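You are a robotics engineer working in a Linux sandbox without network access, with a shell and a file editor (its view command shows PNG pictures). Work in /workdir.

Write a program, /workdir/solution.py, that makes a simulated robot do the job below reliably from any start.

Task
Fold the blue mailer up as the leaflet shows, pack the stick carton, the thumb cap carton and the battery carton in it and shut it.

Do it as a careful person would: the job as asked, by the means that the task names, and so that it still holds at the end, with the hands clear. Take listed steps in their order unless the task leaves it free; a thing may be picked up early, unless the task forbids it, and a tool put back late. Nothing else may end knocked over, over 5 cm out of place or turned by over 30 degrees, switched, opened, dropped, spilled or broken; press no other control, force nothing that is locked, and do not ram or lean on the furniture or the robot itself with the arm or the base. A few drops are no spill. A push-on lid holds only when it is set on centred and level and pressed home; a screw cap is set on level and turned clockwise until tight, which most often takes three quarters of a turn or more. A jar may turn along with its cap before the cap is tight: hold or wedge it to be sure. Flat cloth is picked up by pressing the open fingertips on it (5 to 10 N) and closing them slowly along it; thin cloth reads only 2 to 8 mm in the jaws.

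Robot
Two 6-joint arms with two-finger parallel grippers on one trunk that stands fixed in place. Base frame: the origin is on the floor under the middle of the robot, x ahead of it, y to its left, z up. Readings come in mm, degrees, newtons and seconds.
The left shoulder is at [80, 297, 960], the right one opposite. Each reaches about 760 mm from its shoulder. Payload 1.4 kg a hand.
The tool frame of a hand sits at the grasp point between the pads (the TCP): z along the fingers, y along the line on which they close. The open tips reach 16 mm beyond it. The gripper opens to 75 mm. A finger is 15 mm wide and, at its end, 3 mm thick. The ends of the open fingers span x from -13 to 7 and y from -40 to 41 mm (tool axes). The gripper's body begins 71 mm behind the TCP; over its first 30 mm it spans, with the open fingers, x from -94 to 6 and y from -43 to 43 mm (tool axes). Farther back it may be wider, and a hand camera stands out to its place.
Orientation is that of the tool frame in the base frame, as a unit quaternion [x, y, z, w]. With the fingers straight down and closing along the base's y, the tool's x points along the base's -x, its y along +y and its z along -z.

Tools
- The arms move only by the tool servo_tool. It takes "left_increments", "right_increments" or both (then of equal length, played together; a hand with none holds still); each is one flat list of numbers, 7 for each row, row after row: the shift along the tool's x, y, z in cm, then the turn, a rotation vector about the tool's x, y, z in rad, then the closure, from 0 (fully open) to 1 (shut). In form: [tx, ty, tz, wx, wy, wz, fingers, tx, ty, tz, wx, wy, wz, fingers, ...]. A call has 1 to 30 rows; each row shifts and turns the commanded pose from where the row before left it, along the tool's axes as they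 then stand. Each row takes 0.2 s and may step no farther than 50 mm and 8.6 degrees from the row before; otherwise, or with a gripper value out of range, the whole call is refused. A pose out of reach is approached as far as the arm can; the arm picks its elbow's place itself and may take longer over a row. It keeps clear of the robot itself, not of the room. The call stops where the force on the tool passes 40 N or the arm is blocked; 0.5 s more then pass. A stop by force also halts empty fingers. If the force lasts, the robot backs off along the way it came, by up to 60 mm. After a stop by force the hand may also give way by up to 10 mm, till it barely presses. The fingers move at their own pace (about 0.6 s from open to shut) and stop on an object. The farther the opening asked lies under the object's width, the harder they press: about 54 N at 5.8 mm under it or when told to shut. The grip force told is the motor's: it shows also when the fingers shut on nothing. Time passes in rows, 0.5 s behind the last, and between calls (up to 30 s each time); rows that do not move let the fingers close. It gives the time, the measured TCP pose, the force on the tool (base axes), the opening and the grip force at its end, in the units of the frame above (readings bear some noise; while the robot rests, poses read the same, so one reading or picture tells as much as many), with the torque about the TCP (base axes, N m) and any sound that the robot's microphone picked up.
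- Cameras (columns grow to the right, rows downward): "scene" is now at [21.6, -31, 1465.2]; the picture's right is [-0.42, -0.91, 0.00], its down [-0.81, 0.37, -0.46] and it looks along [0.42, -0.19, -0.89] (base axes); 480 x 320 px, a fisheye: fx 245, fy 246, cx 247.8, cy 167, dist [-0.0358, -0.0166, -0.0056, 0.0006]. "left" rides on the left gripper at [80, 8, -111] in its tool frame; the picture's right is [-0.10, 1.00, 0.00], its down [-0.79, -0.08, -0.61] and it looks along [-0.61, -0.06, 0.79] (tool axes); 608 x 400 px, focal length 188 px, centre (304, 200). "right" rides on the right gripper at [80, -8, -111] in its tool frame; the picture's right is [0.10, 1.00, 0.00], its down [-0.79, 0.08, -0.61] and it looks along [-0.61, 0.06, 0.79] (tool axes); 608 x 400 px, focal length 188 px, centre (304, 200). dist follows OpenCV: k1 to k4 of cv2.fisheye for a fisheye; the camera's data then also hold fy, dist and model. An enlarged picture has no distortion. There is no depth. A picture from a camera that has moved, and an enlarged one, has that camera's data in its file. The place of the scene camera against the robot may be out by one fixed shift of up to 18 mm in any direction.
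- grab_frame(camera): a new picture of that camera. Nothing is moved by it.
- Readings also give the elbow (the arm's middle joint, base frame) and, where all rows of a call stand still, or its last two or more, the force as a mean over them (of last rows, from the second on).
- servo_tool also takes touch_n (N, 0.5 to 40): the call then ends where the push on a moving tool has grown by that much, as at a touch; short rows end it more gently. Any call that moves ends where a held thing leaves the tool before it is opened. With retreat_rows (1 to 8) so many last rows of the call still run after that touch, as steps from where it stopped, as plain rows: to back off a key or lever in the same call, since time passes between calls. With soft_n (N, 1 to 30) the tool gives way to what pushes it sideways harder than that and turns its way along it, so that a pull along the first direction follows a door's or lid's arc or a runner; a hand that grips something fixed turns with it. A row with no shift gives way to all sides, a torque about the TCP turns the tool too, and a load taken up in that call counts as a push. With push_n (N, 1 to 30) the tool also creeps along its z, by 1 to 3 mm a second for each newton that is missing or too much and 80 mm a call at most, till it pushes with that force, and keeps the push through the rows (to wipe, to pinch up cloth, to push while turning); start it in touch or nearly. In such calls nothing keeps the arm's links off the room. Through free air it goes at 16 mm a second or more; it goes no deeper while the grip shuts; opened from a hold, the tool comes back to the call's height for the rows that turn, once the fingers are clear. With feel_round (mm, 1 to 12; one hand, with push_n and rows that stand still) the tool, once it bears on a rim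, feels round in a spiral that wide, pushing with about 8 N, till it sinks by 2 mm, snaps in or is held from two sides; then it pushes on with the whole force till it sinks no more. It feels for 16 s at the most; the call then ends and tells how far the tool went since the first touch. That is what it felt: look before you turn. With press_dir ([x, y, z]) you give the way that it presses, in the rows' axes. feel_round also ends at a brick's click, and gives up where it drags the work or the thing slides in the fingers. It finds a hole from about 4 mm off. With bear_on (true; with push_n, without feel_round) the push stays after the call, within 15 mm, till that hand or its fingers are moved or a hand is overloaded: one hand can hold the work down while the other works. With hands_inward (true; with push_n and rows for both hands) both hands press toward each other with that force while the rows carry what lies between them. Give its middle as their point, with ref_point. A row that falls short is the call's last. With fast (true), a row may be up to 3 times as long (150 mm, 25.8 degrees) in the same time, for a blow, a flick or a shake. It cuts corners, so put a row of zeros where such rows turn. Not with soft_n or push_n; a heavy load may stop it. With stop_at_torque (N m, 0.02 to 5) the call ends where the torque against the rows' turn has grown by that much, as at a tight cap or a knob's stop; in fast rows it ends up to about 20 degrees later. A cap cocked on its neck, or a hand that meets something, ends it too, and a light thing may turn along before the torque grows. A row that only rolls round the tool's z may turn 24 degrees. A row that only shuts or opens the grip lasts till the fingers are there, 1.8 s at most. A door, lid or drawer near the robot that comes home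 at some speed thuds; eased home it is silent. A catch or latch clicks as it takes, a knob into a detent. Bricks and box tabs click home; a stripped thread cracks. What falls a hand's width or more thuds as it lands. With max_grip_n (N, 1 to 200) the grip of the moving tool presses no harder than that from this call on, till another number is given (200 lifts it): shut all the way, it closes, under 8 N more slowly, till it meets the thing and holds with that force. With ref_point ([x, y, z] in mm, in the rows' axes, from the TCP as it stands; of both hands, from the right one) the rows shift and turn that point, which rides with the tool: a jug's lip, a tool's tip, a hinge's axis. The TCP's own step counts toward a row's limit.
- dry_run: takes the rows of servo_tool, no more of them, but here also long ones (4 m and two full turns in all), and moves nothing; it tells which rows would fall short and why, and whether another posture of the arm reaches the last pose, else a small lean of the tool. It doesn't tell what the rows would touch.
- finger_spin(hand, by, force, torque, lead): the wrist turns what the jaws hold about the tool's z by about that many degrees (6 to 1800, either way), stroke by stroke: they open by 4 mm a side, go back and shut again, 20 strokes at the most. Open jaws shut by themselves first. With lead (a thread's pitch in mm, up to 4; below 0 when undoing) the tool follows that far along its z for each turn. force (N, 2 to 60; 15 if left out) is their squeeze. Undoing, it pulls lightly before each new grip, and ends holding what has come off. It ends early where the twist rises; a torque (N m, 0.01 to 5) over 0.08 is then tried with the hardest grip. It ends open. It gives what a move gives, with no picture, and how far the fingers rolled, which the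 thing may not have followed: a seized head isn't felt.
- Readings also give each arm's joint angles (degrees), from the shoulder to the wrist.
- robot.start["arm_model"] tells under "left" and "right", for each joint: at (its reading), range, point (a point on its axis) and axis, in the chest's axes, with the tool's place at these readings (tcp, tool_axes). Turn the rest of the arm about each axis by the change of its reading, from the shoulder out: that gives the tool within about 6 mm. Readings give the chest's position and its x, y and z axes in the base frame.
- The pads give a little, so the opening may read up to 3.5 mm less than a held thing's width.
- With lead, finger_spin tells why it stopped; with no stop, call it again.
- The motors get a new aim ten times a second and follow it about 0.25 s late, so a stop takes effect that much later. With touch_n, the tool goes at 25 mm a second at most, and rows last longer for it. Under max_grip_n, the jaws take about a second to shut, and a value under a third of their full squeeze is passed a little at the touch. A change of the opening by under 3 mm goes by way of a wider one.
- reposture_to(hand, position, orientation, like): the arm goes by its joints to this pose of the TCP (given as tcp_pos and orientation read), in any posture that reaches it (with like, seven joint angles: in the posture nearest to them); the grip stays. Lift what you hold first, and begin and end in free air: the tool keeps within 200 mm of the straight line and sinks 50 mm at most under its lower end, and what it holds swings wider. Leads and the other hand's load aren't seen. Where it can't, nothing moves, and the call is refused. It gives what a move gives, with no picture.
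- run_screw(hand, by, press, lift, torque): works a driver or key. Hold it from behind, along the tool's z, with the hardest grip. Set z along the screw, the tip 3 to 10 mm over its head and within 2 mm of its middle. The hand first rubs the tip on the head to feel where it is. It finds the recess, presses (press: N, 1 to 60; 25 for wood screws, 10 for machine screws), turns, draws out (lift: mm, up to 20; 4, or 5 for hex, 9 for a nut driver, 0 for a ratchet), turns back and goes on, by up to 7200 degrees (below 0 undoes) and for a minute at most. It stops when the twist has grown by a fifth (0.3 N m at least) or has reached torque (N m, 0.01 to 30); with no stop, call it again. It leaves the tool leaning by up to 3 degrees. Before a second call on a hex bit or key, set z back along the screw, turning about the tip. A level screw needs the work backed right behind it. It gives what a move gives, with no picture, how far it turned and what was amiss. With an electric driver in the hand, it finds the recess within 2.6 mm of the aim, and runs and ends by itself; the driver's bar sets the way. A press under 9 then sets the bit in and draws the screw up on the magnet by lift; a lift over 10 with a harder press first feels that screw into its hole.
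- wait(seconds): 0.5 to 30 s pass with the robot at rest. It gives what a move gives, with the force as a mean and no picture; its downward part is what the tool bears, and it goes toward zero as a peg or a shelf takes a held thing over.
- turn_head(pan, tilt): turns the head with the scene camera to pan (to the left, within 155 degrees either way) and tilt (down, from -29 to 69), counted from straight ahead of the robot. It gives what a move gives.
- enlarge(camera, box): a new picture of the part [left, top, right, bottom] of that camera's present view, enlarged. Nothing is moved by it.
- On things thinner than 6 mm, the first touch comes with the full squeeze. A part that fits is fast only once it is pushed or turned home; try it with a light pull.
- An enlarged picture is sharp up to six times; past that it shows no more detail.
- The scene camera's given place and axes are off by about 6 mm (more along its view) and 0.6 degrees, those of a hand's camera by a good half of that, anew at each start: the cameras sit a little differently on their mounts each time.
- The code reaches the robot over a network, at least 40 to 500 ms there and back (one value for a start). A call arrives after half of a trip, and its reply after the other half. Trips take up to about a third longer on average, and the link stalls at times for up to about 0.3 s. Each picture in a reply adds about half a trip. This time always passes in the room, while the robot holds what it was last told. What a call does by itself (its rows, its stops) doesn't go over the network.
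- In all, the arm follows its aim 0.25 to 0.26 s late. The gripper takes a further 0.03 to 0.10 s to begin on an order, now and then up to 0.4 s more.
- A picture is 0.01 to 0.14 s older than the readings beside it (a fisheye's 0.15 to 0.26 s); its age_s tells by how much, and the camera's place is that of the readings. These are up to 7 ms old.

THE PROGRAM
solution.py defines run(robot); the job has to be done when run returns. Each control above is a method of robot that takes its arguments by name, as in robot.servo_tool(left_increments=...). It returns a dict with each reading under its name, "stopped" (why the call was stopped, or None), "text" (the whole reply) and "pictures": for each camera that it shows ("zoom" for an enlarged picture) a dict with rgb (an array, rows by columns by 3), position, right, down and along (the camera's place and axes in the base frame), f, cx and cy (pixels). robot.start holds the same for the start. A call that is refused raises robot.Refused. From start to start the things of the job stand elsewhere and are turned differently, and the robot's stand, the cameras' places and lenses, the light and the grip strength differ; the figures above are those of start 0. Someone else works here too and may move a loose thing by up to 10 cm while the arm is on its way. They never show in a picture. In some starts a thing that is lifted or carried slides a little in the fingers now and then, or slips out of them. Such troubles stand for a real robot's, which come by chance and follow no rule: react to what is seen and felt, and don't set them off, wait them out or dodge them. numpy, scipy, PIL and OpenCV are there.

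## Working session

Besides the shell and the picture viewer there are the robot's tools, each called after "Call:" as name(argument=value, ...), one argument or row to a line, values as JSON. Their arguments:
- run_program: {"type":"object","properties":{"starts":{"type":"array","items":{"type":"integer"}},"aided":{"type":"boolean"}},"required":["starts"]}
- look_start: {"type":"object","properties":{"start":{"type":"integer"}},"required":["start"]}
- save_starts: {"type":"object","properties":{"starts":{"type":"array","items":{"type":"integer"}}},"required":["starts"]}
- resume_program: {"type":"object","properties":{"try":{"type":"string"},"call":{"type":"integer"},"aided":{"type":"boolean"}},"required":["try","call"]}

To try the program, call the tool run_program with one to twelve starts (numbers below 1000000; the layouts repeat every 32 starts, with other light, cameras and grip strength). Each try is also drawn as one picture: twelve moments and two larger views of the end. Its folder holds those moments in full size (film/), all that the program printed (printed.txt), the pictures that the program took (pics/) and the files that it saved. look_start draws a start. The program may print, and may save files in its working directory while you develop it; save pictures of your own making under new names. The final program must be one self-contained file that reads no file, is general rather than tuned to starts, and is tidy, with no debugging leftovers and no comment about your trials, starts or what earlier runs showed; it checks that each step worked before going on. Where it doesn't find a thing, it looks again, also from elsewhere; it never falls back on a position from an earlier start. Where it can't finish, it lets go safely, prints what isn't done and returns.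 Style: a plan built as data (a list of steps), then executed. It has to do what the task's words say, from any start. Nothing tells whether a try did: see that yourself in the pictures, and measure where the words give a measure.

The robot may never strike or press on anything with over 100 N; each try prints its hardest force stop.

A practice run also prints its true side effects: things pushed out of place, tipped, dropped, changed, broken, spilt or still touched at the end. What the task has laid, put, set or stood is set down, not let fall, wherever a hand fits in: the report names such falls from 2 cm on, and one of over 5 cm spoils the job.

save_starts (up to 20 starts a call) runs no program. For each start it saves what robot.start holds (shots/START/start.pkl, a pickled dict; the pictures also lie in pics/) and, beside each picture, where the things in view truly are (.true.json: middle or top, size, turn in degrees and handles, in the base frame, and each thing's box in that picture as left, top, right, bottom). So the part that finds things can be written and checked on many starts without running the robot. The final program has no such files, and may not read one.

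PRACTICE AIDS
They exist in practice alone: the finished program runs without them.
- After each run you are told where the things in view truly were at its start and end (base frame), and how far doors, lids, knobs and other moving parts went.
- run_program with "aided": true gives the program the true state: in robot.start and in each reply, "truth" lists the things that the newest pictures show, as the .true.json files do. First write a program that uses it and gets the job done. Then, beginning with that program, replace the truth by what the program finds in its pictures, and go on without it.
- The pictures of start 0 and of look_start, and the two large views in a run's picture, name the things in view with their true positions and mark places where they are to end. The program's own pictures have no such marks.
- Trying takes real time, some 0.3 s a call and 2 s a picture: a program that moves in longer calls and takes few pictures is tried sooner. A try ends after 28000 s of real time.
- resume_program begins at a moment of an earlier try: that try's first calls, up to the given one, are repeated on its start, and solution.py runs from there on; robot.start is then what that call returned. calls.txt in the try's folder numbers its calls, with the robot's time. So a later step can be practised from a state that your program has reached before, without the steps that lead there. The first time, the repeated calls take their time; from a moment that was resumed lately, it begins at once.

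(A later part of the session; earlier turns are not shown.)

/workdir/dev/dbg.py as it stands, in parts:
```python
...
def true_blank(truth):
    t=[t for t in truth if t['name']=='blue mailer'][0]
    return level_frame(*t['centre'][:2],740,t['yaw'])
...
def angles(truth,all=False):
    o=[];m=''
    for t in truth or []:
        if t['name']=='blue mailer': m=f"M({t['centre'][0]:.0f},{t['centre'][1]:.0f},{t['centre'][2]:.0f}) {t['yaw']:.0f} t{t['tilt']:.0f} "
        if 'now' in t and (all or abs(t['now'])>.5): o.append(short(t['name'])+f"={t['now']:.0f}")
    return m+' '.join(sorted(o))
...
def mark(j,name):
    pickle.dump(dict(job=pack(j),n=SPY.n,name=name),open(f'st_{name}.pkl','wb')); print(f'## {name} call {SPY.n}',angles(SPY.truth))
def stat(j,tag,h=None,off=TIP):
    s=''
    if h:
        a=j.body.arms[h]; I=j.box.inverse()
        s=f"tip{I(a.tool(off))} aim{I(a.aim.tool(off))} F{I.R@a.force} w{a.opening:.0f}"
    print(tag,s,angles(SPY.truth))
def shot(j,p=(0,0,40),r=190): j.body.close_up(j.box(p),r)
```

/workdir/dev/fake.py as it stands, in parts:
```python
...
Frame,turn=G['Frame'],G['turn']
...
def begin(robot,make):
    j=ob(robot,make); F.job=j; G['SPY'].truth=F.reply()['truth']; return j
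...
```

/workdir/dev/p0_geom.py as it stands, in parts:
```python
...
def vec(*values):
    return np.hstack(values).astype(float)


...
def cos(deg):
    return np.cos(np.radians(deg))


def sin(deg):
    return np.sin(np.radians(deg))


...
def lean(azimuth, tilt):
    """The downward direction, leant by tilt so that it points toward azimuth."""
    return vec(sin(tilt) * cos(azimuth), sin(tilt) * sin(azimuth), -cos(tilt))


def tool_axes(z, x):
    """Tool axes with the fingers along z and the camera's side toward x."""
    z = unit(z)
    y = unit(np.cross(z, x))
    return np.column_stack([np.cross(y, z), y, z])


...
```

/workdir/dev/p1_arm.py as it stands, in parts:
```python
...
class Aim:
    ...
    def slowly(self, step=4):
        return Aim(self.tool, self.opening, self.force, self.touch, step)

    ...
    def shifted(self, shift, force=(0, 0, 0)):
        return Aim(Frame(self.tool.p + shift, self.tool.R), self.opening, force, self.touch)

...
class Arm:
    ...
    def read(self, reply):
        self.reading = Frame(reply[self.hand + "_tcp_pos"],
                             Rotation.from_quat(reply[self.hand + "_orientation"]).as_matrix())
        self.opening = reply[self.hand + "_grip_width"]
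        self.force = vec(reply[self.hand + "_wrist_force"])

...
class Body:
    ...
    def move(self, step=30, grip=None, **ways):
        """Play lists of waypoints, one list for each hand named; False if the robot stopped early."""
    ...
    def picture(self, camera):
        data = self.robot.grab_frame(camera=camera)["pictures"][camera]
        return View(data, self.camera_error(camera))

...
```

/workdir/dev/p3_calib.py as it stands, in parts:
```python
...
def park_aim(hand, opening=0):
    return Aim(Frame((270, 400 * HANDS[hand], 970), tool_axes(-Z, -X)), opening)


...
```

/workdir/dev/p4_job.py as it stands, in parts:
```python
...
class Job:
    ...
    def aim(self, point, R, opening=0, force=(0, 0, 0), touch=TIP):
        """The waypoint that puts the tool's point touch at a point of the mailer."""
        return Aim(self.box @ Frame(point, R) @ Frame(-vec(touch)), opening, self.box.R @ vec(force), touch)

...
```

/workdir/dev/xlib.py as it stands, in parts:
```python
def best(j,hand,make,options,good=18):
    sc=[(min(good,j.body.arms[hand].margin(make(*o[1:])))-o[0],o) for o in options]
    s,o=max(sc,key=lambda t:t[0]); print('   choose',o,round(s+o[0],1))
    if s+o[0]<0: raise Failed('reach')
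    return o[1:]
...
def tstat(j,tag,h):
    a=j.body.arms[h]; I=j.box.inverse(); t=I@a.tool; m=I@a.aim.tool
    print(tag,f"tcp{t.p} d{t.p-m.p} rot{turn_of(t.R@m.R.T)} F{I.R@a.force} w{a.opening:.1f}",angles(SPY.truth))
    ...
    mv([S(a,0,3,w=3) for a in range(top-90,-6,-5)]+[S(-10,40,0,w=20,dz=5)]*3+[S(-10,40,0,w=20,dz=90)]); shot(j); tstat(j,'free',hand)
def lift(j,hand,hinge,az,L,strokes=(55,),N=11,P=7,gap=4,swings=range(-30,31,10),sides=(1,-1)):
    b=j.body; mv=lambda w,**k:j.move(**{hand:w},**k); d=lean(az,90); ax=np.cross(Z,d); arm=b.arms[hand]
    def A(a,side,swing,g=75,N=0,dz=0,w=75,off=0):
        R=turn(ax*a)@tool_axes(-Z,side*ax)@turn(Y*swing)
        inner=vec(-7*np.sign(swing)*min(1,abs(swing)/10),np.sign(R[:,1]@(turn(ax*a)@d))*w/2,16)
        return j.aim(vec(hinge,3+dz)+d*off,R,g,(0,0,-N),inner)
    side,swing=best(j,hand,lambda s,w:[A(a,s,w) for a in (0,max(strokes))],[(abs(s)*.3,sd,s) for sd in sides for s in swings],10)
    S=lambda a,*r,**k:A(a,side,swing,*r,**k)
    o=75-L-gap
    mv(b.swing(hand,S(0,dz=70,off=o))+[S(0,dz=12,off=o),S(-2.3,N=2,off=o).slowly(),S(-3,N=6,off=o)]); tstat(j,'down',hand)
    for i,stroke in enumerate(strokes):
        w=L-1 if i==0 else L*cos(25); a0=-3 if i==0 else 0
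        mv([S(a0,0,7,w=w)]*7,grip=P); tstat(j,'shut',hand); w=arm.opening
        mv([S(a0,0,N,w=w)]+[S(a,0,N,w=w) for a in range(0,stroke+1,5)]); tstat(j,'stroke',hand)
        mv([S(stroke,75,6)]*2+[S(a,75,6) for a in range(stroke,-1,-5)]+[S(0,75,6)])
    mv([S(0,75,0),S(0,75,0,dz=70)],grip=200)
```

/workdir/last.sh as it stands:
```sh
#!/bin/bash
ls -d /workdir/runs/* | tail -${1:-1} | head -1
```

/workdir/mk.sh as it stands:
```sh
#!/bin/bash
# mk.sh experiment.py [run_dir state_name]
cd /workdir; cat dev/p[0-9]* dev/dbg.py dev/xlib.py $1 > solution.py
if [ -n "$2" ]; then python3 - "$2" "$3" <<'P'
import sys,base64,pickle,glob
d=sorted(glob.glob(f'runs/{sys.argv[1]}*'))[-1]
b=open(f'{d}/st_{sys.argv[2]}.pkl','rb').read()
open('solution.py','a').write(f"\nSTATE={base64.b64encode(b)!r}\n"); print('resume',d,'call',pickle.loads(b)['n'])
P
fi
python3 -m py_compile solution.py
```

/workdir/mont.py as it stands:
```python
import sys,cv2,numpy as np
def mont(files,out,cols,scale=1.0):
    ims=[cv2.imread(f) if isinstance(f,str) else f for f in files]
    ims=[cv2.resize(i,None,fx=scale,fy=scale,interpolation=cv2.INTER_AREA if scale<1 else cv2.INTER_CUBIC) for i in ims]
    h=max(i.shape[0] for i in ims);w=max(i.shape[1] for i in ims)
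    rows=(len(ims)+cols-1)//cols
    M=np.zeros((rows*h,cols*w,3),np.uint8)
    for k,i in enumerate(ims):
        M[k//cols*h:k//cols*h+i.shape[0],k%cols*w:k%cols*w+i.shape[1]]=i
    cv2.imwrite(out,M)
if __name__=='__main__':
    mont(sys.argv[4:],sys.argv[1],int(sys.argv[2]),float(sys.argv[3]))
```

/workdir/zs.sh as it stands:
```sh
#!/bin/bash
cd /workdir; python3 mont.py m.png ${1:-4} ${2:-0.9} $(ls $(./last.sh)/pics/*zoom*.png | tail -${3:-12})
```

```bash
cd /workdir
./zs.sh 4 0.7 8
```

```text
(no output)
```

View /workdir/m.png

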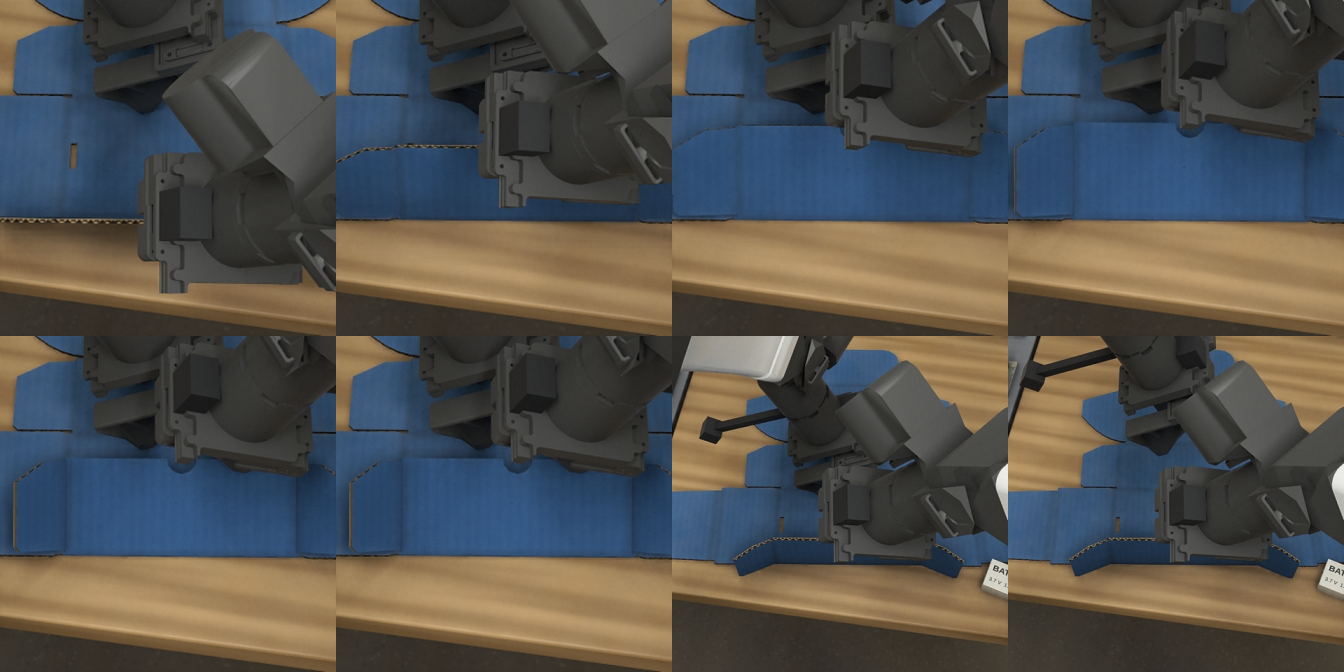

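```bash
cd /workdir
python3 - <<'P'
s=open('dev/xlib.py').read()
i=s.index('def lift')
s=s[:i]+'''def lift(j,hand,hinge,az,L,strokes=(55,),N=11,P=7,gap=4,swings=range(-30,31,10),sides=(1,-1)):
    b=j.body; mv=lambda w,**k:j.move(**{hand:w},**k); d=lean(az,90); ax=np.cross(Z,d); arm=b.arms[hand]; G=min(75,L+gap+2)
    def A(a,side,swing,g=G,N=0,dz=0,w=G,off=0):
        R=turn(ax*a)@tool_axes(-Z,side*ax)@turn(Y*swing)
        inner=vec(-7*np.sign(swing)*min(1,abs(swing)/10),np.sign(R[:,1]@(turn(ax*a)@d))*w/2,16)
        return j.aim(vec(hinge,3+dz)+d*off,R,g,(0,0,-N),inner)
    side,swing=best(j,hand,lambda s,w:[A(a,s,w) for a in (0,max(strokes))],[(abs(s)*.3,sd,s) for sd in sides for s in swings],10)
    S=lambda a,*r,**k:A(a,side,swing,*r,**k)
    o=G-L-gap; a0=-np.degrees(3.5/G)
    mv(b.swing(hand,S(0,dz=70,off=o))+[S(0,dz=12,off=o),S(a0,N=2,off=o).slowly(),S(a0,N=6,off=o)]); tstat(j,'down',hand)
    for i,stroke in enumerate(strokes):
        w=L-1 if i==0 else L*cos(25); a0=a0*(i==0)
        mv([S(a0,0,7,w=w)]*7,grip=P); tstat(j,'shut',hand); w=max(arm.opening,w-8)
        mv([S(a0,0,N,w=w)]+[S(a,0,N,w=w) for a in range(0,stroke+1,5)]); tstat(j,'stroke',hand)
        mv([S(stroke,G,6)]*2+[S(a,G,6) for a in range(stroke,-1,-5)]+[S(0,G,6)])
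    mv([S(0,G,0),S(0,G,0,dz=70)],grip=200)
def park(j,hand): j.move(**{hand:j.body.swing(hand,park_aim(hand))},step=45)
def elastic(a): return np.radians(min(a,0.44*a+5.5))
'''
open('dev/xlib.py','w').write(s)
P
cat > dev/x11.py <<'E'
def run(robot):
    j=begin(robot,Job); b=j.body
    if j.at_step=='cal':
        lift(j,'left',(-30,-51.5),90,71,(50,50)); park(j,'left')
        lift(j,'right',(85,81),180,47,(55,55)); shot(j); j.box=true_blank(SPY.truth); mark(j,'lifted')
    RH=turn(X*40)@tool_axes(-Z,-Y)
    H=lambda F=(0,0,0),dz=0: j.aim((-10,-30,3+dz),RH,56,F,(7,0,16))
    j.move(left=b.swing('left',H(dz=80))+[H(dz=12),H((0,0,-2)).slowly(),H((0,0,-22))]); stat(j,'hold','left')
    def Q(a,F=0,x=None,h=0):
        u=vec(0,cos(a),sin(a)); n=vec(0,sin(a),-cos(a))
        x=np.interp(a,(0,20,45,70),(97,90,80,66)) if x is None else x
        p=vec(x,51.5,1.5)+np.interp(a,(30,80),(42,50))*u+(np.interp(a,(0,15,60,90,150),(-3.5,3,7,8.5,5))+h)*n
        R=turn(Z*np.interp(a,(30,70),(0,10)))@turn(Y*np.interp(a,(0,90,135),(60,60,30)))@tool_axes(-Z,-Y)
        return j.aim(p,R,0,-F*n)
    j.move(right=b.swing('right',Q(0,x=150).shifted(Z*60))+[Q(0,x=150,h=-8),Q(0,x=140).slowly(),Q(0).slowly(6)]); shot(j,(70,70,20),120); stat(j,'under','right')
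    last=0
    for top in (30,60,90,120,155):
        A=list(range(last,top+1,5)); last=top
        F=[(0.25*elastic(a)+0.03*cos(a)*(a>0))/np.interp(a,(30,80),(.042,.05))+np.interp(a,(100,155),(0,6)) for a in A]
        j.move(right=[Q(a,f) for a,f in zip(A,F)],left=[H((0,0.5*f*sin(a),-22)) for a,f in zip(A,F)]); shot(j,(20,30,50),160); stat(j,f'to {top}','right')
    A=list(range(150,80,-10))
    j.move(right=[Q(a,(a-90)/10) for a in A]+[Q(85,h=15),Q(85,h=15,x=170)],left=[H((0,0,-15))]); shot(j); stat(j,'free','right')
    j.move(left=[H(),H(dz=100)]); park(j,'left'); park(j,'right'); shot(j); mark(j,'bw')
E
./mk.sh dev/x11.py 014 cal && python3 dev/fake.py | cut -c1-100 | grep -v "^down\|^shut\|^stroke"
```

```text
resume runs/014_start11 call 34
   choose (9.0, 1, -30) 8.3
   choose (9.0, 1, -30) -10.9Traceback (most recent call last):
  File "/workdir/dev/fake.py", line 35, in <module>
    os.chdir('/tmp'); G['run'](F)
                      ~~~~~~~~^^^
  File "<string>", line 655, in run
  File "<string>", line 639, in lift
  File "<string>", line 572, in best
sol.Failed: reach
```

```bash
cd /workdir && sed -i "s/(50,50)); park(j,'left')/(50,50))/; s/lift(j,'right',(85,81),180,47,(55,55)); shot(j)/lift(j,'left',(85,81),180,47,(55,55)); shot(j)/" dev/x11.py && ./mk.sh dev/x11.py 014 cal && python3 dev/fake.py | cut -c1-100 | grep -v "^down\|^shut\|^stroke"
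```

```text
resume runs/014_start11 call 34
   choose (9.0, 1, -30) 8.3
   choose (9.0, 1, -30) 10.0
## lifted
   !! left margin 47 chest -8 at [-10.  -34.9  19.8]
hold tip[-10.  -24.7   7.4] aim[-10.  -24.6   7.5] F[0. 0. 0.] w56 M(407,59,740) -83 t0 
under tip[97.  93.4  4.9] aim[97.  93.5  5. ] F[0. 0. 0.] w0 M(407,59,740) -83 t0 
   !! left margin 47 chest -8 at [-10.  -34.9  19.8]
   !! left margin 47 chest -8 at [-10.  -34.9  19.8]
   !! left margin 47 chest -8 at [-10.  -34.9  19.8]
   !! left margin 47 chest -7 at [-10.  -34.9  19.8]
   !! left margin 47 chest -7 at [-10.  -34.9  19.8]
   !! left margin 47 chest -6 at [-10.  -34.9  19.8]
   !! left margin 47 chest -6 at [-10.  -34.9  19.8]
to 30 tip[86.  89.9 18.7] aim[86.  90.  18.7] F[0. 0. 0.] w0 M(407,59,740) -83 t0 
   !! left margin 47 chest -6 at [-10.  -34.9  19.8]
   !! left margin 47 chest -5 at [-10.  -34.9  19.8]
   !! left margin 47 chest -5 at [-10.  -34.9  19.8]
   !! left margin 47 chest -4 at [-10.  -34.9  19.8]
   !! left margin 47 chest -4 at [-10.  -34.9  19.8]
   !! left margin 47 chest -3 at [-10.  -34.9  19.8]
   !! left margin 47 chest -3 at [-10.  -34.9  19.8]
to 60 tip[71.6 80.9 38.5] aim[71.6 81.  38.5] F[0. 0. 0.] w0 M(407,59,740) -83 t0 
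   !! left margin 47 chest -3 at [-10.  -34.9  19.8]
   !! right margin 3 chest 248 at [82.5 80.3 49.6]
   !! left margin 47 chest -2 at [-10.  -34.9  19.8]
   !! right margin 2 chest 247 at [79.6 77.5 52.4]
   !! left margin 48 chest -2 at [-10.  -34.9  19.8]
   !! left margin 48 chest -2 at [-10.  -34.9  19.8]
   !! left margin 48 chest -1 at [-10.  -34.9  19.8]
   !! left margin 48 chest -1 at [-10.  -34.9  19.8]
   !! left margin 48 chest -1 at [-10.  -34.9  19.8]
to 90 tip[66.  59.9 51.4] aim[66.  60.  51.5] F[0. 0. 0.] w0 M(407,59,740) -83 t0 
   !! left margin 48 chest -1 at [-10.  -34.9  19.8]
   !! left margin 48 chest -0 at [-10.  -34.9  19.8]
   !! left margin 48 chest -0 at [-10.  -34.9  19.8]
   !! left margin 48 chest 1 at [-10.  -34.9  19.8]
   !! left margin 48 chest 2 at [-10.  -34.9  19.8]
   !! left margin 48 chest 3 at [-10.  -34.9  19.8]
to 120 tip[66.  32.2 48.1] aim[66.  32.3 48.2] F[0. 0. 0.] w0 M(407,59,740) -83 t0 
   !! left margin 48 chest 2 at [-10.  -34.9  19.8]
   !! left margin 48 chest 1 at [-10.  -34.9  19.8]
to 155 tip[66.1  8.2 27. ] aim[66.   8.3 27.2] F[0. 0. 0.] w0 M(407,59,740) -83 t0 
   !! right margin 0 chest 257 at [79.6 81.4 57.3]
   !! right margin 0 chest 258 at [105.6  81.4  57.3]
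   !! right margin 0 chest 257 at [131.6  81.4  57.3]
   !! right margin 0 chest 255 at [157.6  81.4  57.3]
   !! right margin -3 chest 253 at [183.6  81.4  57.3]
free tip[169.7  63.1  49.3] aim[170.   79.   49.3] F[0. 0. 0.] w0 M(407,59,740) -83 t0 
   !! right margin 3 chest 251 at [218.1  61.4  84.4]
   !! right margin 3 chest 252 at [235.7  60.1  97.8]
   !! right margin 3 chest 251 at [253.4  56.7 111.2]
## bw
```

```bash
cd /workdir && sed -i "s/RH=turn(X\*40)@/RH=turn(Z*-30)@turn(X*38)@/; s/(30,70),(0,10)/(30,70),(0,2)/" dev/x11.py && ./mk.sh dev/x11.py 014 cal && python3 dev/fake.py | cut -c1-100 | grep "!!"
```

```text
resume runs/014_start11 call 34
   !! left margin 39 chest 0 at [-12.2 -33.8  19.9]
   !! left margin 39 chest 0 at [-12.2 -33.8  19.9]
   !! left margin 39 chest 0 at [-12.2 -33.8  19.9]
   !! left margin 39 chest 1 at [-12.2 -33.8  19.9]
   !! left margin 39 chest 1 at [-12.2 -33.8  19.9]
   !! left margin 39 chest 2 at [-12.2 -33.8  19.9]
   !! left margin 39 chest 2 at [-12.2 -33.8  19.9]
   !! left margin 40 chest 3 at [-12.2 -33.8  19.9]
   !! left margin 40 chest 3 at [-12.2 -33.8  19.9]
```

```bash
cd /workdir && sed -i "s/RH=turn(Z\*-30)@turn(X\*38)@/RH=turn(Z*-40)@turn(X*35)@/; s/j.aim((-10,-30,3+dz),RH,56/j.aim((-10,-28,3+dz),RH,50/" dev/x11.py && ./mk.sh dev/x11.py 014 cal && python3 dev/fake.py | cut -c1-100 | grep "!!"
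```

```text
resume runs/014_start11 call 34
```

Call:
resume_program(
  try="014_start11",
  call=34,
  aided=true,
)

```text
start 11: the program ran to its end; ended at 169 s after 38 calls; force stops 0; side effects: none; picture: runs/032_start11/film.png
truly, at the start (base frame, mm): blue mailer middle [407.0, 59.0, 741.0], turned -83.0 degrees; stick carton middle [381.0, -243.0, 748.0], turned 163.0 degrees; blue mailer inside top [411.0, 59.0, 743.0], turned -83.0 degrees; thumb cap carton middle [583.0, -174.0, 748.0], turned 2.0 degrees; battery carton middle [354.0, -139.0, 748.0], turned -106.0 degrees; blue mailer front wall middle [321.0, 48.0, 741.0], turned to 0.0 degrees (shut 90.0, open 0.0); blue mailer right front ear middle [336.0, -59.0, 741.0], turned to -0.0 degrees (shut 90.0, open 0.0); blue mailer left front ear middle [308.0, 155.0, 741.0], turned to -0.0 degrees (shut 90.0, open 0.0); blue mailer right inner wall middle [432.0, -140.0, 741.0], turned to -0.0 degrees (shut 90.0, open 0.0); blue mailer right wall top middle [428.0, -103.0, 741.0], turned to -0.0 degrees (shut 90.0, open 0.0); blue mailer right outer wall middle [423.0, -64.0, 741.0], turned to -0.0 degrees (shut 90.0, open 0.0); blue mailer left outer wall middle [391.0, 182.0, 741.0], turned to -0.0 degrees (shut 90.0, open 0.0); blue mailer left wall top middle [386.0, 220.0, 741.0], turned to -0.0 degrees (shut 90.0, open 0.0); blue mailer back wall middle [493.0, 70.0, 741.0], turned to -0.0 degrees (shut 90.0, open 0.0); blue mailer right back ear middle [505.0, -37.0, 741.0], turned to 0.0 degrees (shut 90.0, open 0.0); blue mailer left inner wall middle [381.0, 258.0, 741.0], turned to -0.0 degrees (shut 90.0, open 0.0)
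truly, at the end (base frame, mm): blue mailer middle [409.0, 56.0, 742.0], turned -82.0 degrees; stick carton middle [381.0, -243.0, 748.0], turned 163.0 degrees; blue mailer inside top [413.0, 56.0, 743.0], turned -82.0 degrees; thumb cap carton middle [583.0, -173.0, 748.0], turned 2.0 degrees; battery carton middle [354.0, -139.0, 748.0], turned -106.0 degrees; yellow lead middle [401.0, 374.0, 743.0]; black lead middle [401.0, 468.0, 743.0]; blue mailer left inner wall middle [382.0, 255.0, 742.0], turned to -0.0 degrees (shut 90.0, open 0.0); yellow plug middle [473.0, 397.0, 746.0], turned -90.0 degrees; black plug middle [470.0, 445.0, 746.0], turned -90.0 degrees; yellow plug middle [473.0, 351.0, 746.0], turned -90.0 degrees; black plug middle [470.0, 491.0, 746.0], turned -90.0 degrees; blue mailer left wall top middle [387.0, 217.0, 742.0], turned to -0.0 degrees (shut 90.0, open 0.0); blue mailer left front ear middle [314.0, 152.0, 759.0], turned to 0.0 degrees (shut 90.0, open 0.0); red plug middle [473.0, 539.0, 746.0], turned -90.0 degrees; blue mailer left outer wall middle [392.0, 179.0, 742.0], turned to 0.0 degrees (shut 90.0, open 0.0)
truly, parts that move: blue mailer front wall turns from 90 (shut) to 0 (open) degrees: 0 at the start, 0 to 69.8 on the way, 31.4 at the end; blue mailer right front ear turns from 90 (shut) to 0 (open) degrees: -0 at the start, -0 to -0 on the way, 0 at the end; blue mailer left front ear turns from 90 (shut) to 0 (open) degrees: -0 at the start, -0 to -0 on the way, 0 at the end; blue mailer right inner wall turns from 90 (shut) to 0 (open) degrees: -0 at the start, -0.1 to -0 on the way, -0 at the end; blue mailer right wall top turns from 90 (shut) to 0 (open) degrees: -0 at the start, -0.1 to -0 on the way, -0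 at the end; blue mailer right outer wall turns from 90 (shut) to 0 (open) degrees: -0 at the start, -0 to 0.4 on the way, 0.1 at the end; blue mailer left outer wall turns from 90 (shut) to 0 (open) degrees: -0 at the start, -0 to -0 on the way, 0 at the end; blue mailer left wall top turns from 90 (shut) to 0 (open) degrees: -0 at the start, -0 to -0 on the way, -0 at the end
   choose (9.0, 1, -30) 8.3
down tcp[-34.9 -93.5  18. ] d[-3.  -3.7 -0.6] rot[-0.8  0.8  0.5] F[-2.8 -2.3 16.6] w74.5 M(407,59,741) -83 t0 
shut tcp[-35.9 -89.7  18.1] d[-4.  -2.5 -0.6] rot[-0.5  1.   0.6] F[-2.7 -4.4 10.5] w66.9 M(407,59,742) -83 t0 
stroke tcp[-35.3 -59.8  40.7] d[-3.4 -0.1  0.9] rot[ 0.1  0.6 -0.2] F[-1.4 -1.8 10.5] w66.9 M(407,59,741) -83 t0 FW=53
shut tcp[-32.5 -86.9  20.5] d[-0.5 -3.2  0.1] rot[-0.5  0.1 -0.2] F[-0.7 -2.5 10.2] w64.6 M(406,58,742) -82 t0 FW=20
stroke tcp[-31.8 -58.4  39.2] d[0.1 0.6 0.3] rot[ 0.5 -0.5 -0.9] F[-0.5 -3.7 11.6] w64.2 M(406,58,741) -82 t0 FW=70
   choose (9.0, 1, -30) 10.0
down tcp[109.2  74.5  18.1] d[-1.4 -4.6 -0.4] rot[-1.2  0.1 -0.1] F[-1.3 -0.5  9.2] w52.8 M(406,58,741) -82 t0 FW=32
shut tcp[114.2  76.1  18.5] d[ 5.1 -3.  -0.3] rot[-0.4 -0.8 -0.4] F[ 0.7 -0.7  4. ] w31.5 M(406,60,742) -82 t0 FW=32
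stroke tcp[80.  72.7 13. ] d[ -1.7  -6.4 -15.5] rot[-0.4  1.1 -0. ] F[1.9 1.4 6.3] w0.0 M(405,61,742) -82 t0 FW=31
shut tcp[107.9  74.9  19.3] d[ 1.6 -4.2 -1.1] rot[-0.5 -0.3 -0.5] F[-2.3 -1.9  4.8] w10.3 M(407,56,742) -83 t0 FW=31
stroke tcp[78.5 72.7 12.8] d[ -2.3  -6.4 -14.3] rot[-0.2  1.2 -0.3] F[ 2.9 -0.2  8.1] w0.0 M(406,57,742) -83 t0 FW=31
## lifted call 52 M(407,57,742) -82 t0 FW=31
hold tip[-12.1 -34.5  -0.5] aim[ -6.3 -23.6   7. ] F[-3.2 -3.2 28.1] w50 M(407,56,741) -82 t0 FW=31
under tip[99.8 94.4  7.4] aim[97.  93.5  5. ] F[ 1.3  4.6 -0.3] w0 M(408,56,741) -82 t0 FW=31
to 30 tip[81.7 85.9 24.6] aim[86.  90.  18.7] F[ 0.4  5.5 -2.4] w0 M(408,56,741) -82 t0 FW=31
to 60 tip[66.4 71.  41. ] aim[71.6 81.  38.5] F[ 0.3  5.  -2.1] w0 M(408,56,741) -82 t0 FW=31
to 90 tip[61.  44.1 46.4] aim[66.  60.  51.5] F[ 1.5  6.7 -2.5] w0 M(408,56,741) -82 t0 FW=31
to 120 tip[68.5 -3.5 26.3] aim[66.  32.3 48.2] F[-0.5  1.7 -0.8] w0 M(408,56,741) -82 t0 FW=31
to 155 tip[ 79.4 -28.1   4.5] aim[66.   8.3 27.2] F[0.2 4.1 6.7] w0 M(408,56,741) -82 t0 FW=31
free tip[170.2  78.6  49.7] aim[170.   79.   49.3] F[-2. -7.  1.] w0 M(408,56,741) -82 t0 FW=31
## bw call 72 M(409,56,742) -82 t0
```

```bash
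cd /workdir && python3 - <<'P'
s=open('dev/xlib.py').read()
s=s.replace("strokes=(55,),N=11,P=7,","strokes=(55,),N=13,P=5,")
s=s.replace("S(a0,N=6,off=o)]); tstat","S(a0,N=N,off=o)]); tstat").replace("mv([S(a0,0,7,w=w)]*7,grip=P)","mv([S(a0,0,N,w=w)]*7,grip=P)")
open('dev/xlib.py','w').write(s)
s=open('dev/x11.py').read()
s=s.replace("(50,50))\n        lift(j,'left',(85,81)","(50,50))\n    if j.at_step in('cal','lifted'):\n        lift(j,'left',(85,81)").replace("mark(j,'lifted')","mark(j,'ear')")
open('dev/x11.py','w').write(s)
P
./mk.sh dev/x11.py 032 lifted && python3 dev/fake.py | cut -c1-100 | grep "!!"
```

```text
resume runs/032_start11 call 52
```

Call:
resume_program(
  try="032_start11",
  call=52,
  aided=true,
)

```text
start 11: the program ran to its end; ended at 193 s after 29 calls; force stops 0; side effects: none; picture: runs/033_start11/film.png
truly, at the start (base frame, mm): blue mailer middle [407.0, 59.0, 741.0], turned -83.0 degrees; stick carton middle [381.0, -243.0, 748.0], turned 163.0 degrees; blue mailer inside top [411.0, 59.0, 743.0], turned -83.0 degrees; thumb cap carton middle [583.0, -174.0, 748.0], turned 2.0 degrees; battery carton middle [354.0, -139.0, 748.0], turned -106.0 degrees; blue mailer front wall middle [321.0, 48.0, 741.0], turned to 0.0 degrees (shut 90.0, open 0.0); blue mailer right front ear middle [336.0, -59.0, 741.0], turned to -0.0 degrees (shut 90.0, open 0.0); blue mailer left front ear middle [308.0, 155.0, 741.0], turned to -0.0 degrees (shut 90.0, open 0.0); blue mailer right inner wall middle [432.0, -140.0, 741.0], turned to -0.0 degrees (shut 90.0, open 0.0); blue mailer right wall top middle [428.0, -103.0, 741.0], turned to -0.0 degrees (shut 90.0, open 0.0); blue mailer right outer wall middle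 [423.0, -64.0, 741.0], turned to -0.0 degrees (shut 90.0, open 0.0); blue mailer left outer wall middle [391.0, 182.0, 741.0], turned to -0.0 degrees (shut 90.0, open 0.0); blue mailer left wall top middle [386.0, 220.0, 741.0], turned to -0.0 degrees (shut 90.0, open 0.0); blue mailer back wall middle [493.0, 70.0, 741.0], turned to -0.0 degrees (shut 90.0, open 0.0); blue mailer right back ear middle [505.0, -37.0, 741.0], turned to 0.0 degrees (shut 90.0, open 0.0); blue mailer left inner wall middle [381.0, 258.0, 741.0], turned to -0.0 degrees (shut 90.0, open 0.0)
truly, at the end (base frame, mm): blue mailer middle [407.0, 53.0, 742.0], turned -82.0 degrees; stick carton middle [381.0, -243.0, 748.0], turned 163.0 degrees; blue mailer inside top [411.0, 54.0, 743.0], turned -82.0 degrees; thumb cap carton middle [584.0, -172.0, 748.0], turned 3.0 degrees; battery carton middle [354.0, -139.0, 748.0], turned -106.0 degrees; yellow lead middle [401.0, 374.0, 743.0]; black lead middle [401.0, 468.0, 743.0]; blue mailer left inner wall middle [381.0, 252.0, 742.0], turned to -0.0 degrees (shut 90.0, open 0.0); yellow plug middle [473.0, 397.0, 746.0], turned -90.0 degrees; black plug middle [470.0, 445.0, 746.0], turned -90.0 degrees; yellow plug middle [473.0, 351.0, 746.0], turned -90.0 degrees; black plug middle [470.0, 491.0, 746.0], turned -90.0 degrees; blue mailer left wall top middle [386.0, 215.0, 742.0], turned to 0.0 degrees (shut 90.0, open 0.0); blue mailer left front ear middle [313.0, 150.0, 759.0], turned to 0.0 degrees (shut 90.0, open 0.0); red plug middle [473.0, 539.0, 746.0], turned -90.0 degrees; blue mailer left outer wall middle [391.0, 176.0, 742.0], turned to 0.1 degrees (shut 90.0, open 0.0)
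truly, parts that move: blue mailer front wall turns from 90 (shut) to 0 (open) degrees: 0 at the start, 0 to 69.8 on the way, 31 at the end; blue mailer right front ear turns from 90 (shut) to 0 (open) degrees: -0 at the start, -0 to -0 on the way, 0 at the end; blue mailer left front ear turns from 90 (shut) to 0 (open) degrees: -0 at the start, -0 to -0 on the way, 0 at the end; blue mailer right inner wall turns from 90 (shut) to 0 (open) degrees: -0 at the start, -0.1 to -0 on the way, -0 at the end; blue mailer right wall top turns from 90 (shut) to 0 (open) degrees: -0 at the start, -0.1 to -0 on the way, -0 at the end; blue mailer right outer wall turns from 90 (shut) to 0 (open) degrees: -0 at the start, -0 to 0.4 on the way, 0 at the end; blue mailer left outer wall turns from 90 (shut) to 0 (open) degrees: -0 at the start, -0 to 0.1 on the way, 0.1 at the end; blue mailer left wall top turns from 90 (shut) to 0 (open) degrees: -0 at the start, -0 to -0 on the way, 0 at the end
   choose (9.0, 1, -30) 10.0
down tcp[110.8  73.   16.5] d[ 0.2 -6.  -2.1] rot[-1.3 -0.2  0.1] F[-5.8 -3.2 14.2] w52.8 M(407,57,742) -82 t0 FW=31
shut tcp[111.1  74.1  16.3] d[ 2.  -4.9 -2.5] rot[-1.2 -0.7  0.3] F[ 0.6  0.  13.8] w47.9 M(407,56,742) -82 t0 FW=31
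STOPPED stopped in row 13 (left hand): the arm was blocked (hand on something outside); the commanded pose is now the measured one
stroke tcp[79.5 76.5 19.6] d[0. 0. 0.] rot[0. 0. 0.] F[-0.1 -0.9  0.2] w0.0 M(408,53,742) -83 t0 FW=31
shut tcp[108.3  79.5  17.8] d[ 2.   0.5 -2.5] rot[ 0.6 -0.2  0.1] F[-0.5 -0.1 10.6] w21.7 M(409,50,742) -83 t0 FW=31
STOPPED stopped in row 13 (left hand): the arm was blocked (hand on something outside); the commanded pose is now the measured one
stroke tcp[80.3 76.3 18.3] d[0. 0. 0.] rot[0. 0. 0.] F[0.2 0.8 0. ] w0.0 M(407,52,742) -83 t0 FW=31
## ear call 61 M(406,54,742) -83 t0 FW=31
hold tip[-14.4 -34.4  -1.3] aim[ -6.3 -23.6   7. ] F[-3.9 -3.4 28.4] w50 M(406,54,741) -83 t0 FW=31
under tip[100.3  94.5   6.9] aim[97.  93.5  5. ] F[1.2 2.  0.8] w0 M(407,53,741) -82 t0 FW=31
to 30 tip[82.9 84.8 26. ] aim[86.  90.  18.7] F[-0.7 -4.6 -0.2] w0 M(407,53,741) -82 t0 FW=31
to 60 tip[66.8 70.8 38.9] aim[71.6 81.  38.5] F[ 0.5  3.5 -0.9] w0 M(407,53,741) -82 t0 FW=31
to 90 tip[61.7 43.7 45.4] aim[66.  60.  51.5] F[ 0.5  6.  -2.7] w0 M(407,53,741) -82 t0 FW=31
to 120 tip[69.3 -5.4 25. ] aim[66.  32.3 48.2] F[-0.8  3.1 -1.7] w0 M(407,53,741) -82 t0 FW=31
to 155 tip[ 79.5 -27.8   4. ] aim[66.   8.3 27.2] F[1.6 2.7 8.1] w0 M(407,53,741) -82 t0 FW=31
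free tip[172.2  77.5  44.2] aim[170.   79.   49.3] F[-1.4 -4.2  1. ] w0 M(407,53,741) -82 t0 FW=31
## bw call 81 M(407,53,742) -82 t0
```

```bash
cd /workdir && python3 - <<'P'
s=open('dev/xlib.py').read()
s=s.replace("mv([S(a0,0,N,w=w)]*7,grip=P); tstat(j,'shut',hand); w=max(arm.opening,w-8)","""mv([S(a0,w-3,N-3,w=w-3)]*6,grip=7.5); tstat(j,'near',hand)
        mv([S(a0,0,N,w=w-2)]*2,grip=P); b.picture(hand); tstat(j,'shut',hand); w=max(arm.opening,w-8)
        mv([S(a,0,N,w=w) for a in (0,3,6,9,12)]); b.picture(hand); tstat(j,'12',hand)""")
s=s.replace("mv([S(a0,0,N,w=w)]+[S(a,0,N,w=w) for a in range(0,stroke+1,5)]); tstat","mv([S(a,0,N,w=w) for a in range(15,stroke+1,5)]); b.picture(hand); tstat")
open('dev/xlib.py','w').write(s)
s=open('dev/x11.py').read()
s=s.replace("47,(55,55))","47,(45,45))").replace("mark(j,'ear')","mark(j,'ear')\n        if 'RBE' not in angles(SPY.truth): return")
open('dev/x11.py','w').write(s)
P
./mk.sh dev/x11.py 032 lifted && python3 dev/fake.py | cut -c1-100 | grep "!!"
```

```text
resume runs/032_start11 call 52
```

Call:
resume_program(
  try="032_start11",
  call=52,
  aided=true,
)

```text
start 11: the program ran to its end; ended at 196 s after 39 calls; force stops 0; side effects: none; picture: runs/034_start11/film.png
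truly, at the start (base frame, mm): blue mailer middle [407.0, 59.0, 741.0], turned -83.0 degrees; stick carton middle [381.0, -243.0, 748.0], turned 163.0 degrees; blue mailer inside top [411.0, 59.0, 743.0], turned -83.0 degrees; thumb cap carton middle [583.0, -174.0, 748.0], turned 2.0 degrees; battery carton middle [354.0, -139.0, 748.0], turned -106.0 degrees; blue mailer front wall middle [321.0, 48.0, 741.0], turned to 0.0 degrees (shut 90.0, open 0.0); blue mailer right front ear middle [336.0, -59.0, 741.0], turned to -0.0 degrees (shut 90.0, open 0.0); blue mailer left front ear middle [308.0, 155.0, 741.0], turned to -0.0 degrees (shut 90.0, open 0.0); blue mailer right inner wall middle [432.0, -140.0, 741.0], turned to -0.0 degrees (shut 90.0, open 0.0); blue mailer right wall top middle [428.0, -103.0, 741.0], turned to -0.0 degrees (shut 90.0, open 0.0); blue mailer right outer wall middle [423.0, -64.0, 741.0], turned to -0.0 degrees (shut 90.0, open 0.0); blue mailer left outer wall middle [391.0, 182.0, 741.0], turned to -0.0 degrees (shut 90.0, open 0.0); blue mailer left wall top middle [386.0, 220.0, 741.0], turned to -0.0 degrees (shut 90.0, open 0.0); blue mailer back wall middle [493.0, 70.0, 741.0], turned to -0.0 degrees (shut 90.0, open 0.0); blue mailer right back ear middle [505.0, -37.0, 741.0], turned to 0.0 degrees (shut 90.0, open 0.0); blue mailer left inner wall middle [381.0, 258.0, 741.0], turned to -0.0 degrees (shut 90.0, open 0.0)
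truly, at the end (base frame, mm): blue mailer middle [407.0, 56.0, 741.0], turned -82.0 degrees; stick carton middle [381.0, -243.0, 748.0], turned 163.0 degrees; blue mailer inside top [411.0, 56.0, 743.0], turned -82.0 degrees; thumb cap carton middle [583.0, -170.0, 748.0], turned 2.0 degrees; battery carton middle [354.0, -139.0, 748.0], turned -106.0 degrees; yellow lead middle [401.0, 374.0, 743.0]; black lead middle [401.0, 468.0, 743.0]; blue mailer left inner wall middle [380.0, 255.0, 742.0], turned to -0.0 degrees (shut 90.0, open 0.0); yellow plug middle [473.0, 397.0, 746.0], turned -90.0 degrees; black plug middle [470.0, 445.0, 746.0], turned -90.0 degrees; yellow plug middle [473.0, 351.0, 746.0], turned -90.0 degrees; blue mailer left wall top middle [385.0, 217.0, 742.0], turned to -0.0 degrees (shut 90.0, open 0.0); blue mailer left front ear middle [313.0, 152.0, 759.0], turned to 0.0 degrees (shut 90.0, open 0.0); blue mailer left outer wall middle [390.0, 178.0, 742.0], turned to 0.0 degrees (shut 90.0, open 0.0); blue mailer right inner wall middle [434.0, -143.0, 742.0], turned to -0.0 degrees (shut 90.0, open 0.0); blue mailer left back ear middle [477.0, 174.0, 742.0], turned to 0.0 degrees (shut 90.0, open 0.0)
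truly, parts that move: blue mailer front wall turns from 90 (shut) to 0 (open) degrees: 0 at the start, 0 to 31.4 on the way, 30.9 at the end; blue mailer right front ear turns from 90 (shut) to 0 (open) degrees: -0 at the start, -0 to -0 on the way, 0 at the end; blue mailer left front ear turns from 90 (shut) to 0 (open) degrees: -0 at the start, -0 to -0 on the way, 0 at the end; blue mailer right inner wall turns from 90 (shut) to 0 (open) degrees: -0 at the start, -0 to -0 on the way, -0 at the end; blue mailer right wall top turns from 90 (shut) to 0 (open) degrees: -0 at the start, -0 to -0 on the way, -0 at the end; blue mailer right outer wall turns from 90 (shut) to 0 (open) degrees: -0 at the start, -0 to 0.1 on the way, 0.1 at the end; blue mailer left outer wall turns from 90 (shut) to 0 (open) degrees: -0 at the start, -0 to -0 on the way, 0 at the end; blue mailer left wall top turns from 90 (shut) to 0 (open) degrees: -0 at the start, -0 to -0 on the way, -0 at the end
   choose (9.0, 1, -30) 10.0
down tcp[110.   72.7  16.5] d[-0.6 -6.4 -2.1] rot[-1.4 -0.2  0.4] F[-5.6 -2.9 13.7] w52.8 M(407,57,742) -82 t0 FW=31
near tcp[110.7  75.7  17.4] d[ 3.1 -3.3 -1.5] rot[-0.9 -1.   0.1] F[ 0.1 -0.8  7.9] w43.3 M(407,57,742) -82 t0 FW=31
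shut tcp[110.9  75.1  16.7] d[ 2.8 -3.9 -2.1] rot[-1.  -1.   0.1] F[-1.  -1.8  9.8] w43.3 M(407,57,742) -82 t0 FW=31
12 tcp[104.6  74.2  22.9] d[ 2.  -4.9 -1.6] rot[-0.2  0.2 -0.3] F[ 2.8  1.  12.2] w43.3 M(407,57,742) -82 t0 FW=31 RBE=14
stroke tcp[88.1 74.6 29.3] d[ 0.1 -4.5 -1.3] rot[ 0.7 -0.4 -1.2] F[-3.9 -3.5 15.9] w41.8 M(407,56,742) -82 t0 FW=31 RBE=49
near tcp[111.2  81.9  19.7] d[ 6.4  2.9 -0.7] rot[ 1.  -1.7 -0.1] F[2.7 2.  7.3] w42.2 M(408,55,742) -82 t0 FW=31 RBE=11
shut tcp[111.4  81.3  18.9] d[ 6.1  2.2 -1.5] rot[ 1.  -1.6 -0.2] F[-0.8 -0.6 10.8] w42.2 M(408,55,742) -82 t0 FW=31 RBE=11
12 tcp[106.3  80.9  23.4] d[ 4.3  1.9 -1. ] rot[ 0.8 -1.  -0.3] F[ 3.1  1.3 11.8] w42.2 M(408,55,742) -82 t0 FW=31 RBE=22
STOPPED stopped in row 7 (left hand): the arm was blocked (hand on something outside); the commanded pose is now the measured one
stroke tcp[92.5 83.4 36. ] d[0. 0. 0.] rot[0. 0. 0.] F[-1.2 -1.1  0.4] w37.2 M(408,53,742) -82 t0 FW=31 RBE=24
## ear call 71 M(407,56,742) -82 t0 FW=31 RBE=23
hold tip[-14.7 -35.7  -0.1] aim[ -6.3 -23.6   7. ] F[-2.5 -3.1 26.6] w50 M(406,56,741) -82 t0 FW=31 RBE=23
under tip[101.3  94.5   4.4] aim[97.  93.5  5. ] F[ 1.   5.5 -2.2] w0 M(406,56,741) -82 t0 FW=31 RBE=33
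to 30 tip[93.5 90.5 12.2] aim[86.  90.  18.7] F[ 3.   3.3 -3.9] w0 M(407,56,741) -82 t0 BW=2 FW=31 RBE=44
to 60 tip[83.4 77.9 22.3] aim[71.6 81.  38.5] F[ 3.7 -2.  -2.2] w0 M(407,56,741) -82 t0 BW=2 FW=31 RBE=101
to 90 tip[67.6 51.4 42.2] aim[66.  60.  51.5] F[ 0.6  4.3 -1.3] w0 M(407,56,741) -82 t0 FW=31 Lid=-1 RBE=116
to 120 tip[70.2 -5.8 23.7] aim[66.  32.3 48.2] F[ 0.7 -0.5 -0.1] w0 M(407,56,741) -82 t0 FW=31 RBE=62
to 155 tip[ 79.3 -26.1   4.2] aim[66.   8.3 27.2] F[0.6 5.  6.2] w0 M(407,56,741) -82 t0 FW=31 RBE=62
free tip[171.5  77.4  48. ] aim[170.   79.   49.3] F[-2.4 -6.   1. ] w0 M(407,56,741) -82 t0 FW=31 RBE=62
## bw call 91 M(407,56,741) -82 t0
```

```bash
cd /workdir
python3 - <<'P'
s=open('dev/x11.py').read()
s=s.replace("lift(j,'left',(85,81),180,47,(45,45))","park(j,'left'); lift(j,'right',(104,51.5),-90,67.5,(55,55),sides=(1,),swings=(-10,0,10))").replace("'RBE' not in","'BW' not in")
s=s.replace("x=np.interp(a,(0,20,45,70),(97,90,80,66))","x=np.interp(a,(20,45,70),(77,72,66))").replace("np.interp(a,(30,80),(42,50))*u+(np.interp(a,(0,15,60,90,150),(-3.5,3,7,8.5,5))+h)*n","np.interp(a,(30,80),(48,50))*u+(np.interp(a,(15,60,90,150),(5,7,8.5,5))+h)*n")
s=s.replace("np.interp(a,(0,90,135),(60,60,30))","np.interp(a,(30,90,135),(66,62,30))")
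s=s.replace("b.swing('right',Q(0,x=150).shifted(Z*60))+[Q(0,x=150,h=-8),Q(0,x=140).slowly(),Q(0).slowly(6)]","b.swing('right',Q(18,x=155).shifted(Z*60))+[Q(18,x=155),Q(18).slowly(8)]").replace("last=0\n","last=20\n").replace("(30,60,90,120,155)","(40,60,90,120,155)")
s=s.replace("F=[(0.25*elastic(a)+0.03*cos(a)*(a>0))/np.interp(a,(30,80),(.042,.05))","F=[(0.25*min(elastic(a),np.radians(a-20))+0.02*cos(a))/.05")
open('dev/x11.py','w').write(s)
P
./mk.sh dev/x11.py 032 lifted && python3 dev/fake.py | cut -c1-100 | grep "!!\|choose"; python3 - <<'P'
import numpy as np
d=np.array([0,-1,0]); print('tool x for side +1', np.cross([0,0,1],d))
P
```

```text
resume runs/032_start11 call 52
   choose (3.0, 1, -10) 9.7
tool x for side +1 [1 0 0]
```

```bash
cd /workdir && sed -i "s/sides=(1,),swings=(-10,0,10)/sides=(-1,),swings=(-20,-10,0,10,20)/" dev/x11.py; ./mk.sh dev/x11.py 032 lifted && python3 dev/fake.py | cut -c1-100 | grep "!!\|choose"
```

```text
resume runs/032_start11 call 52
   choose (0.0, -1, 0) 6.3
```

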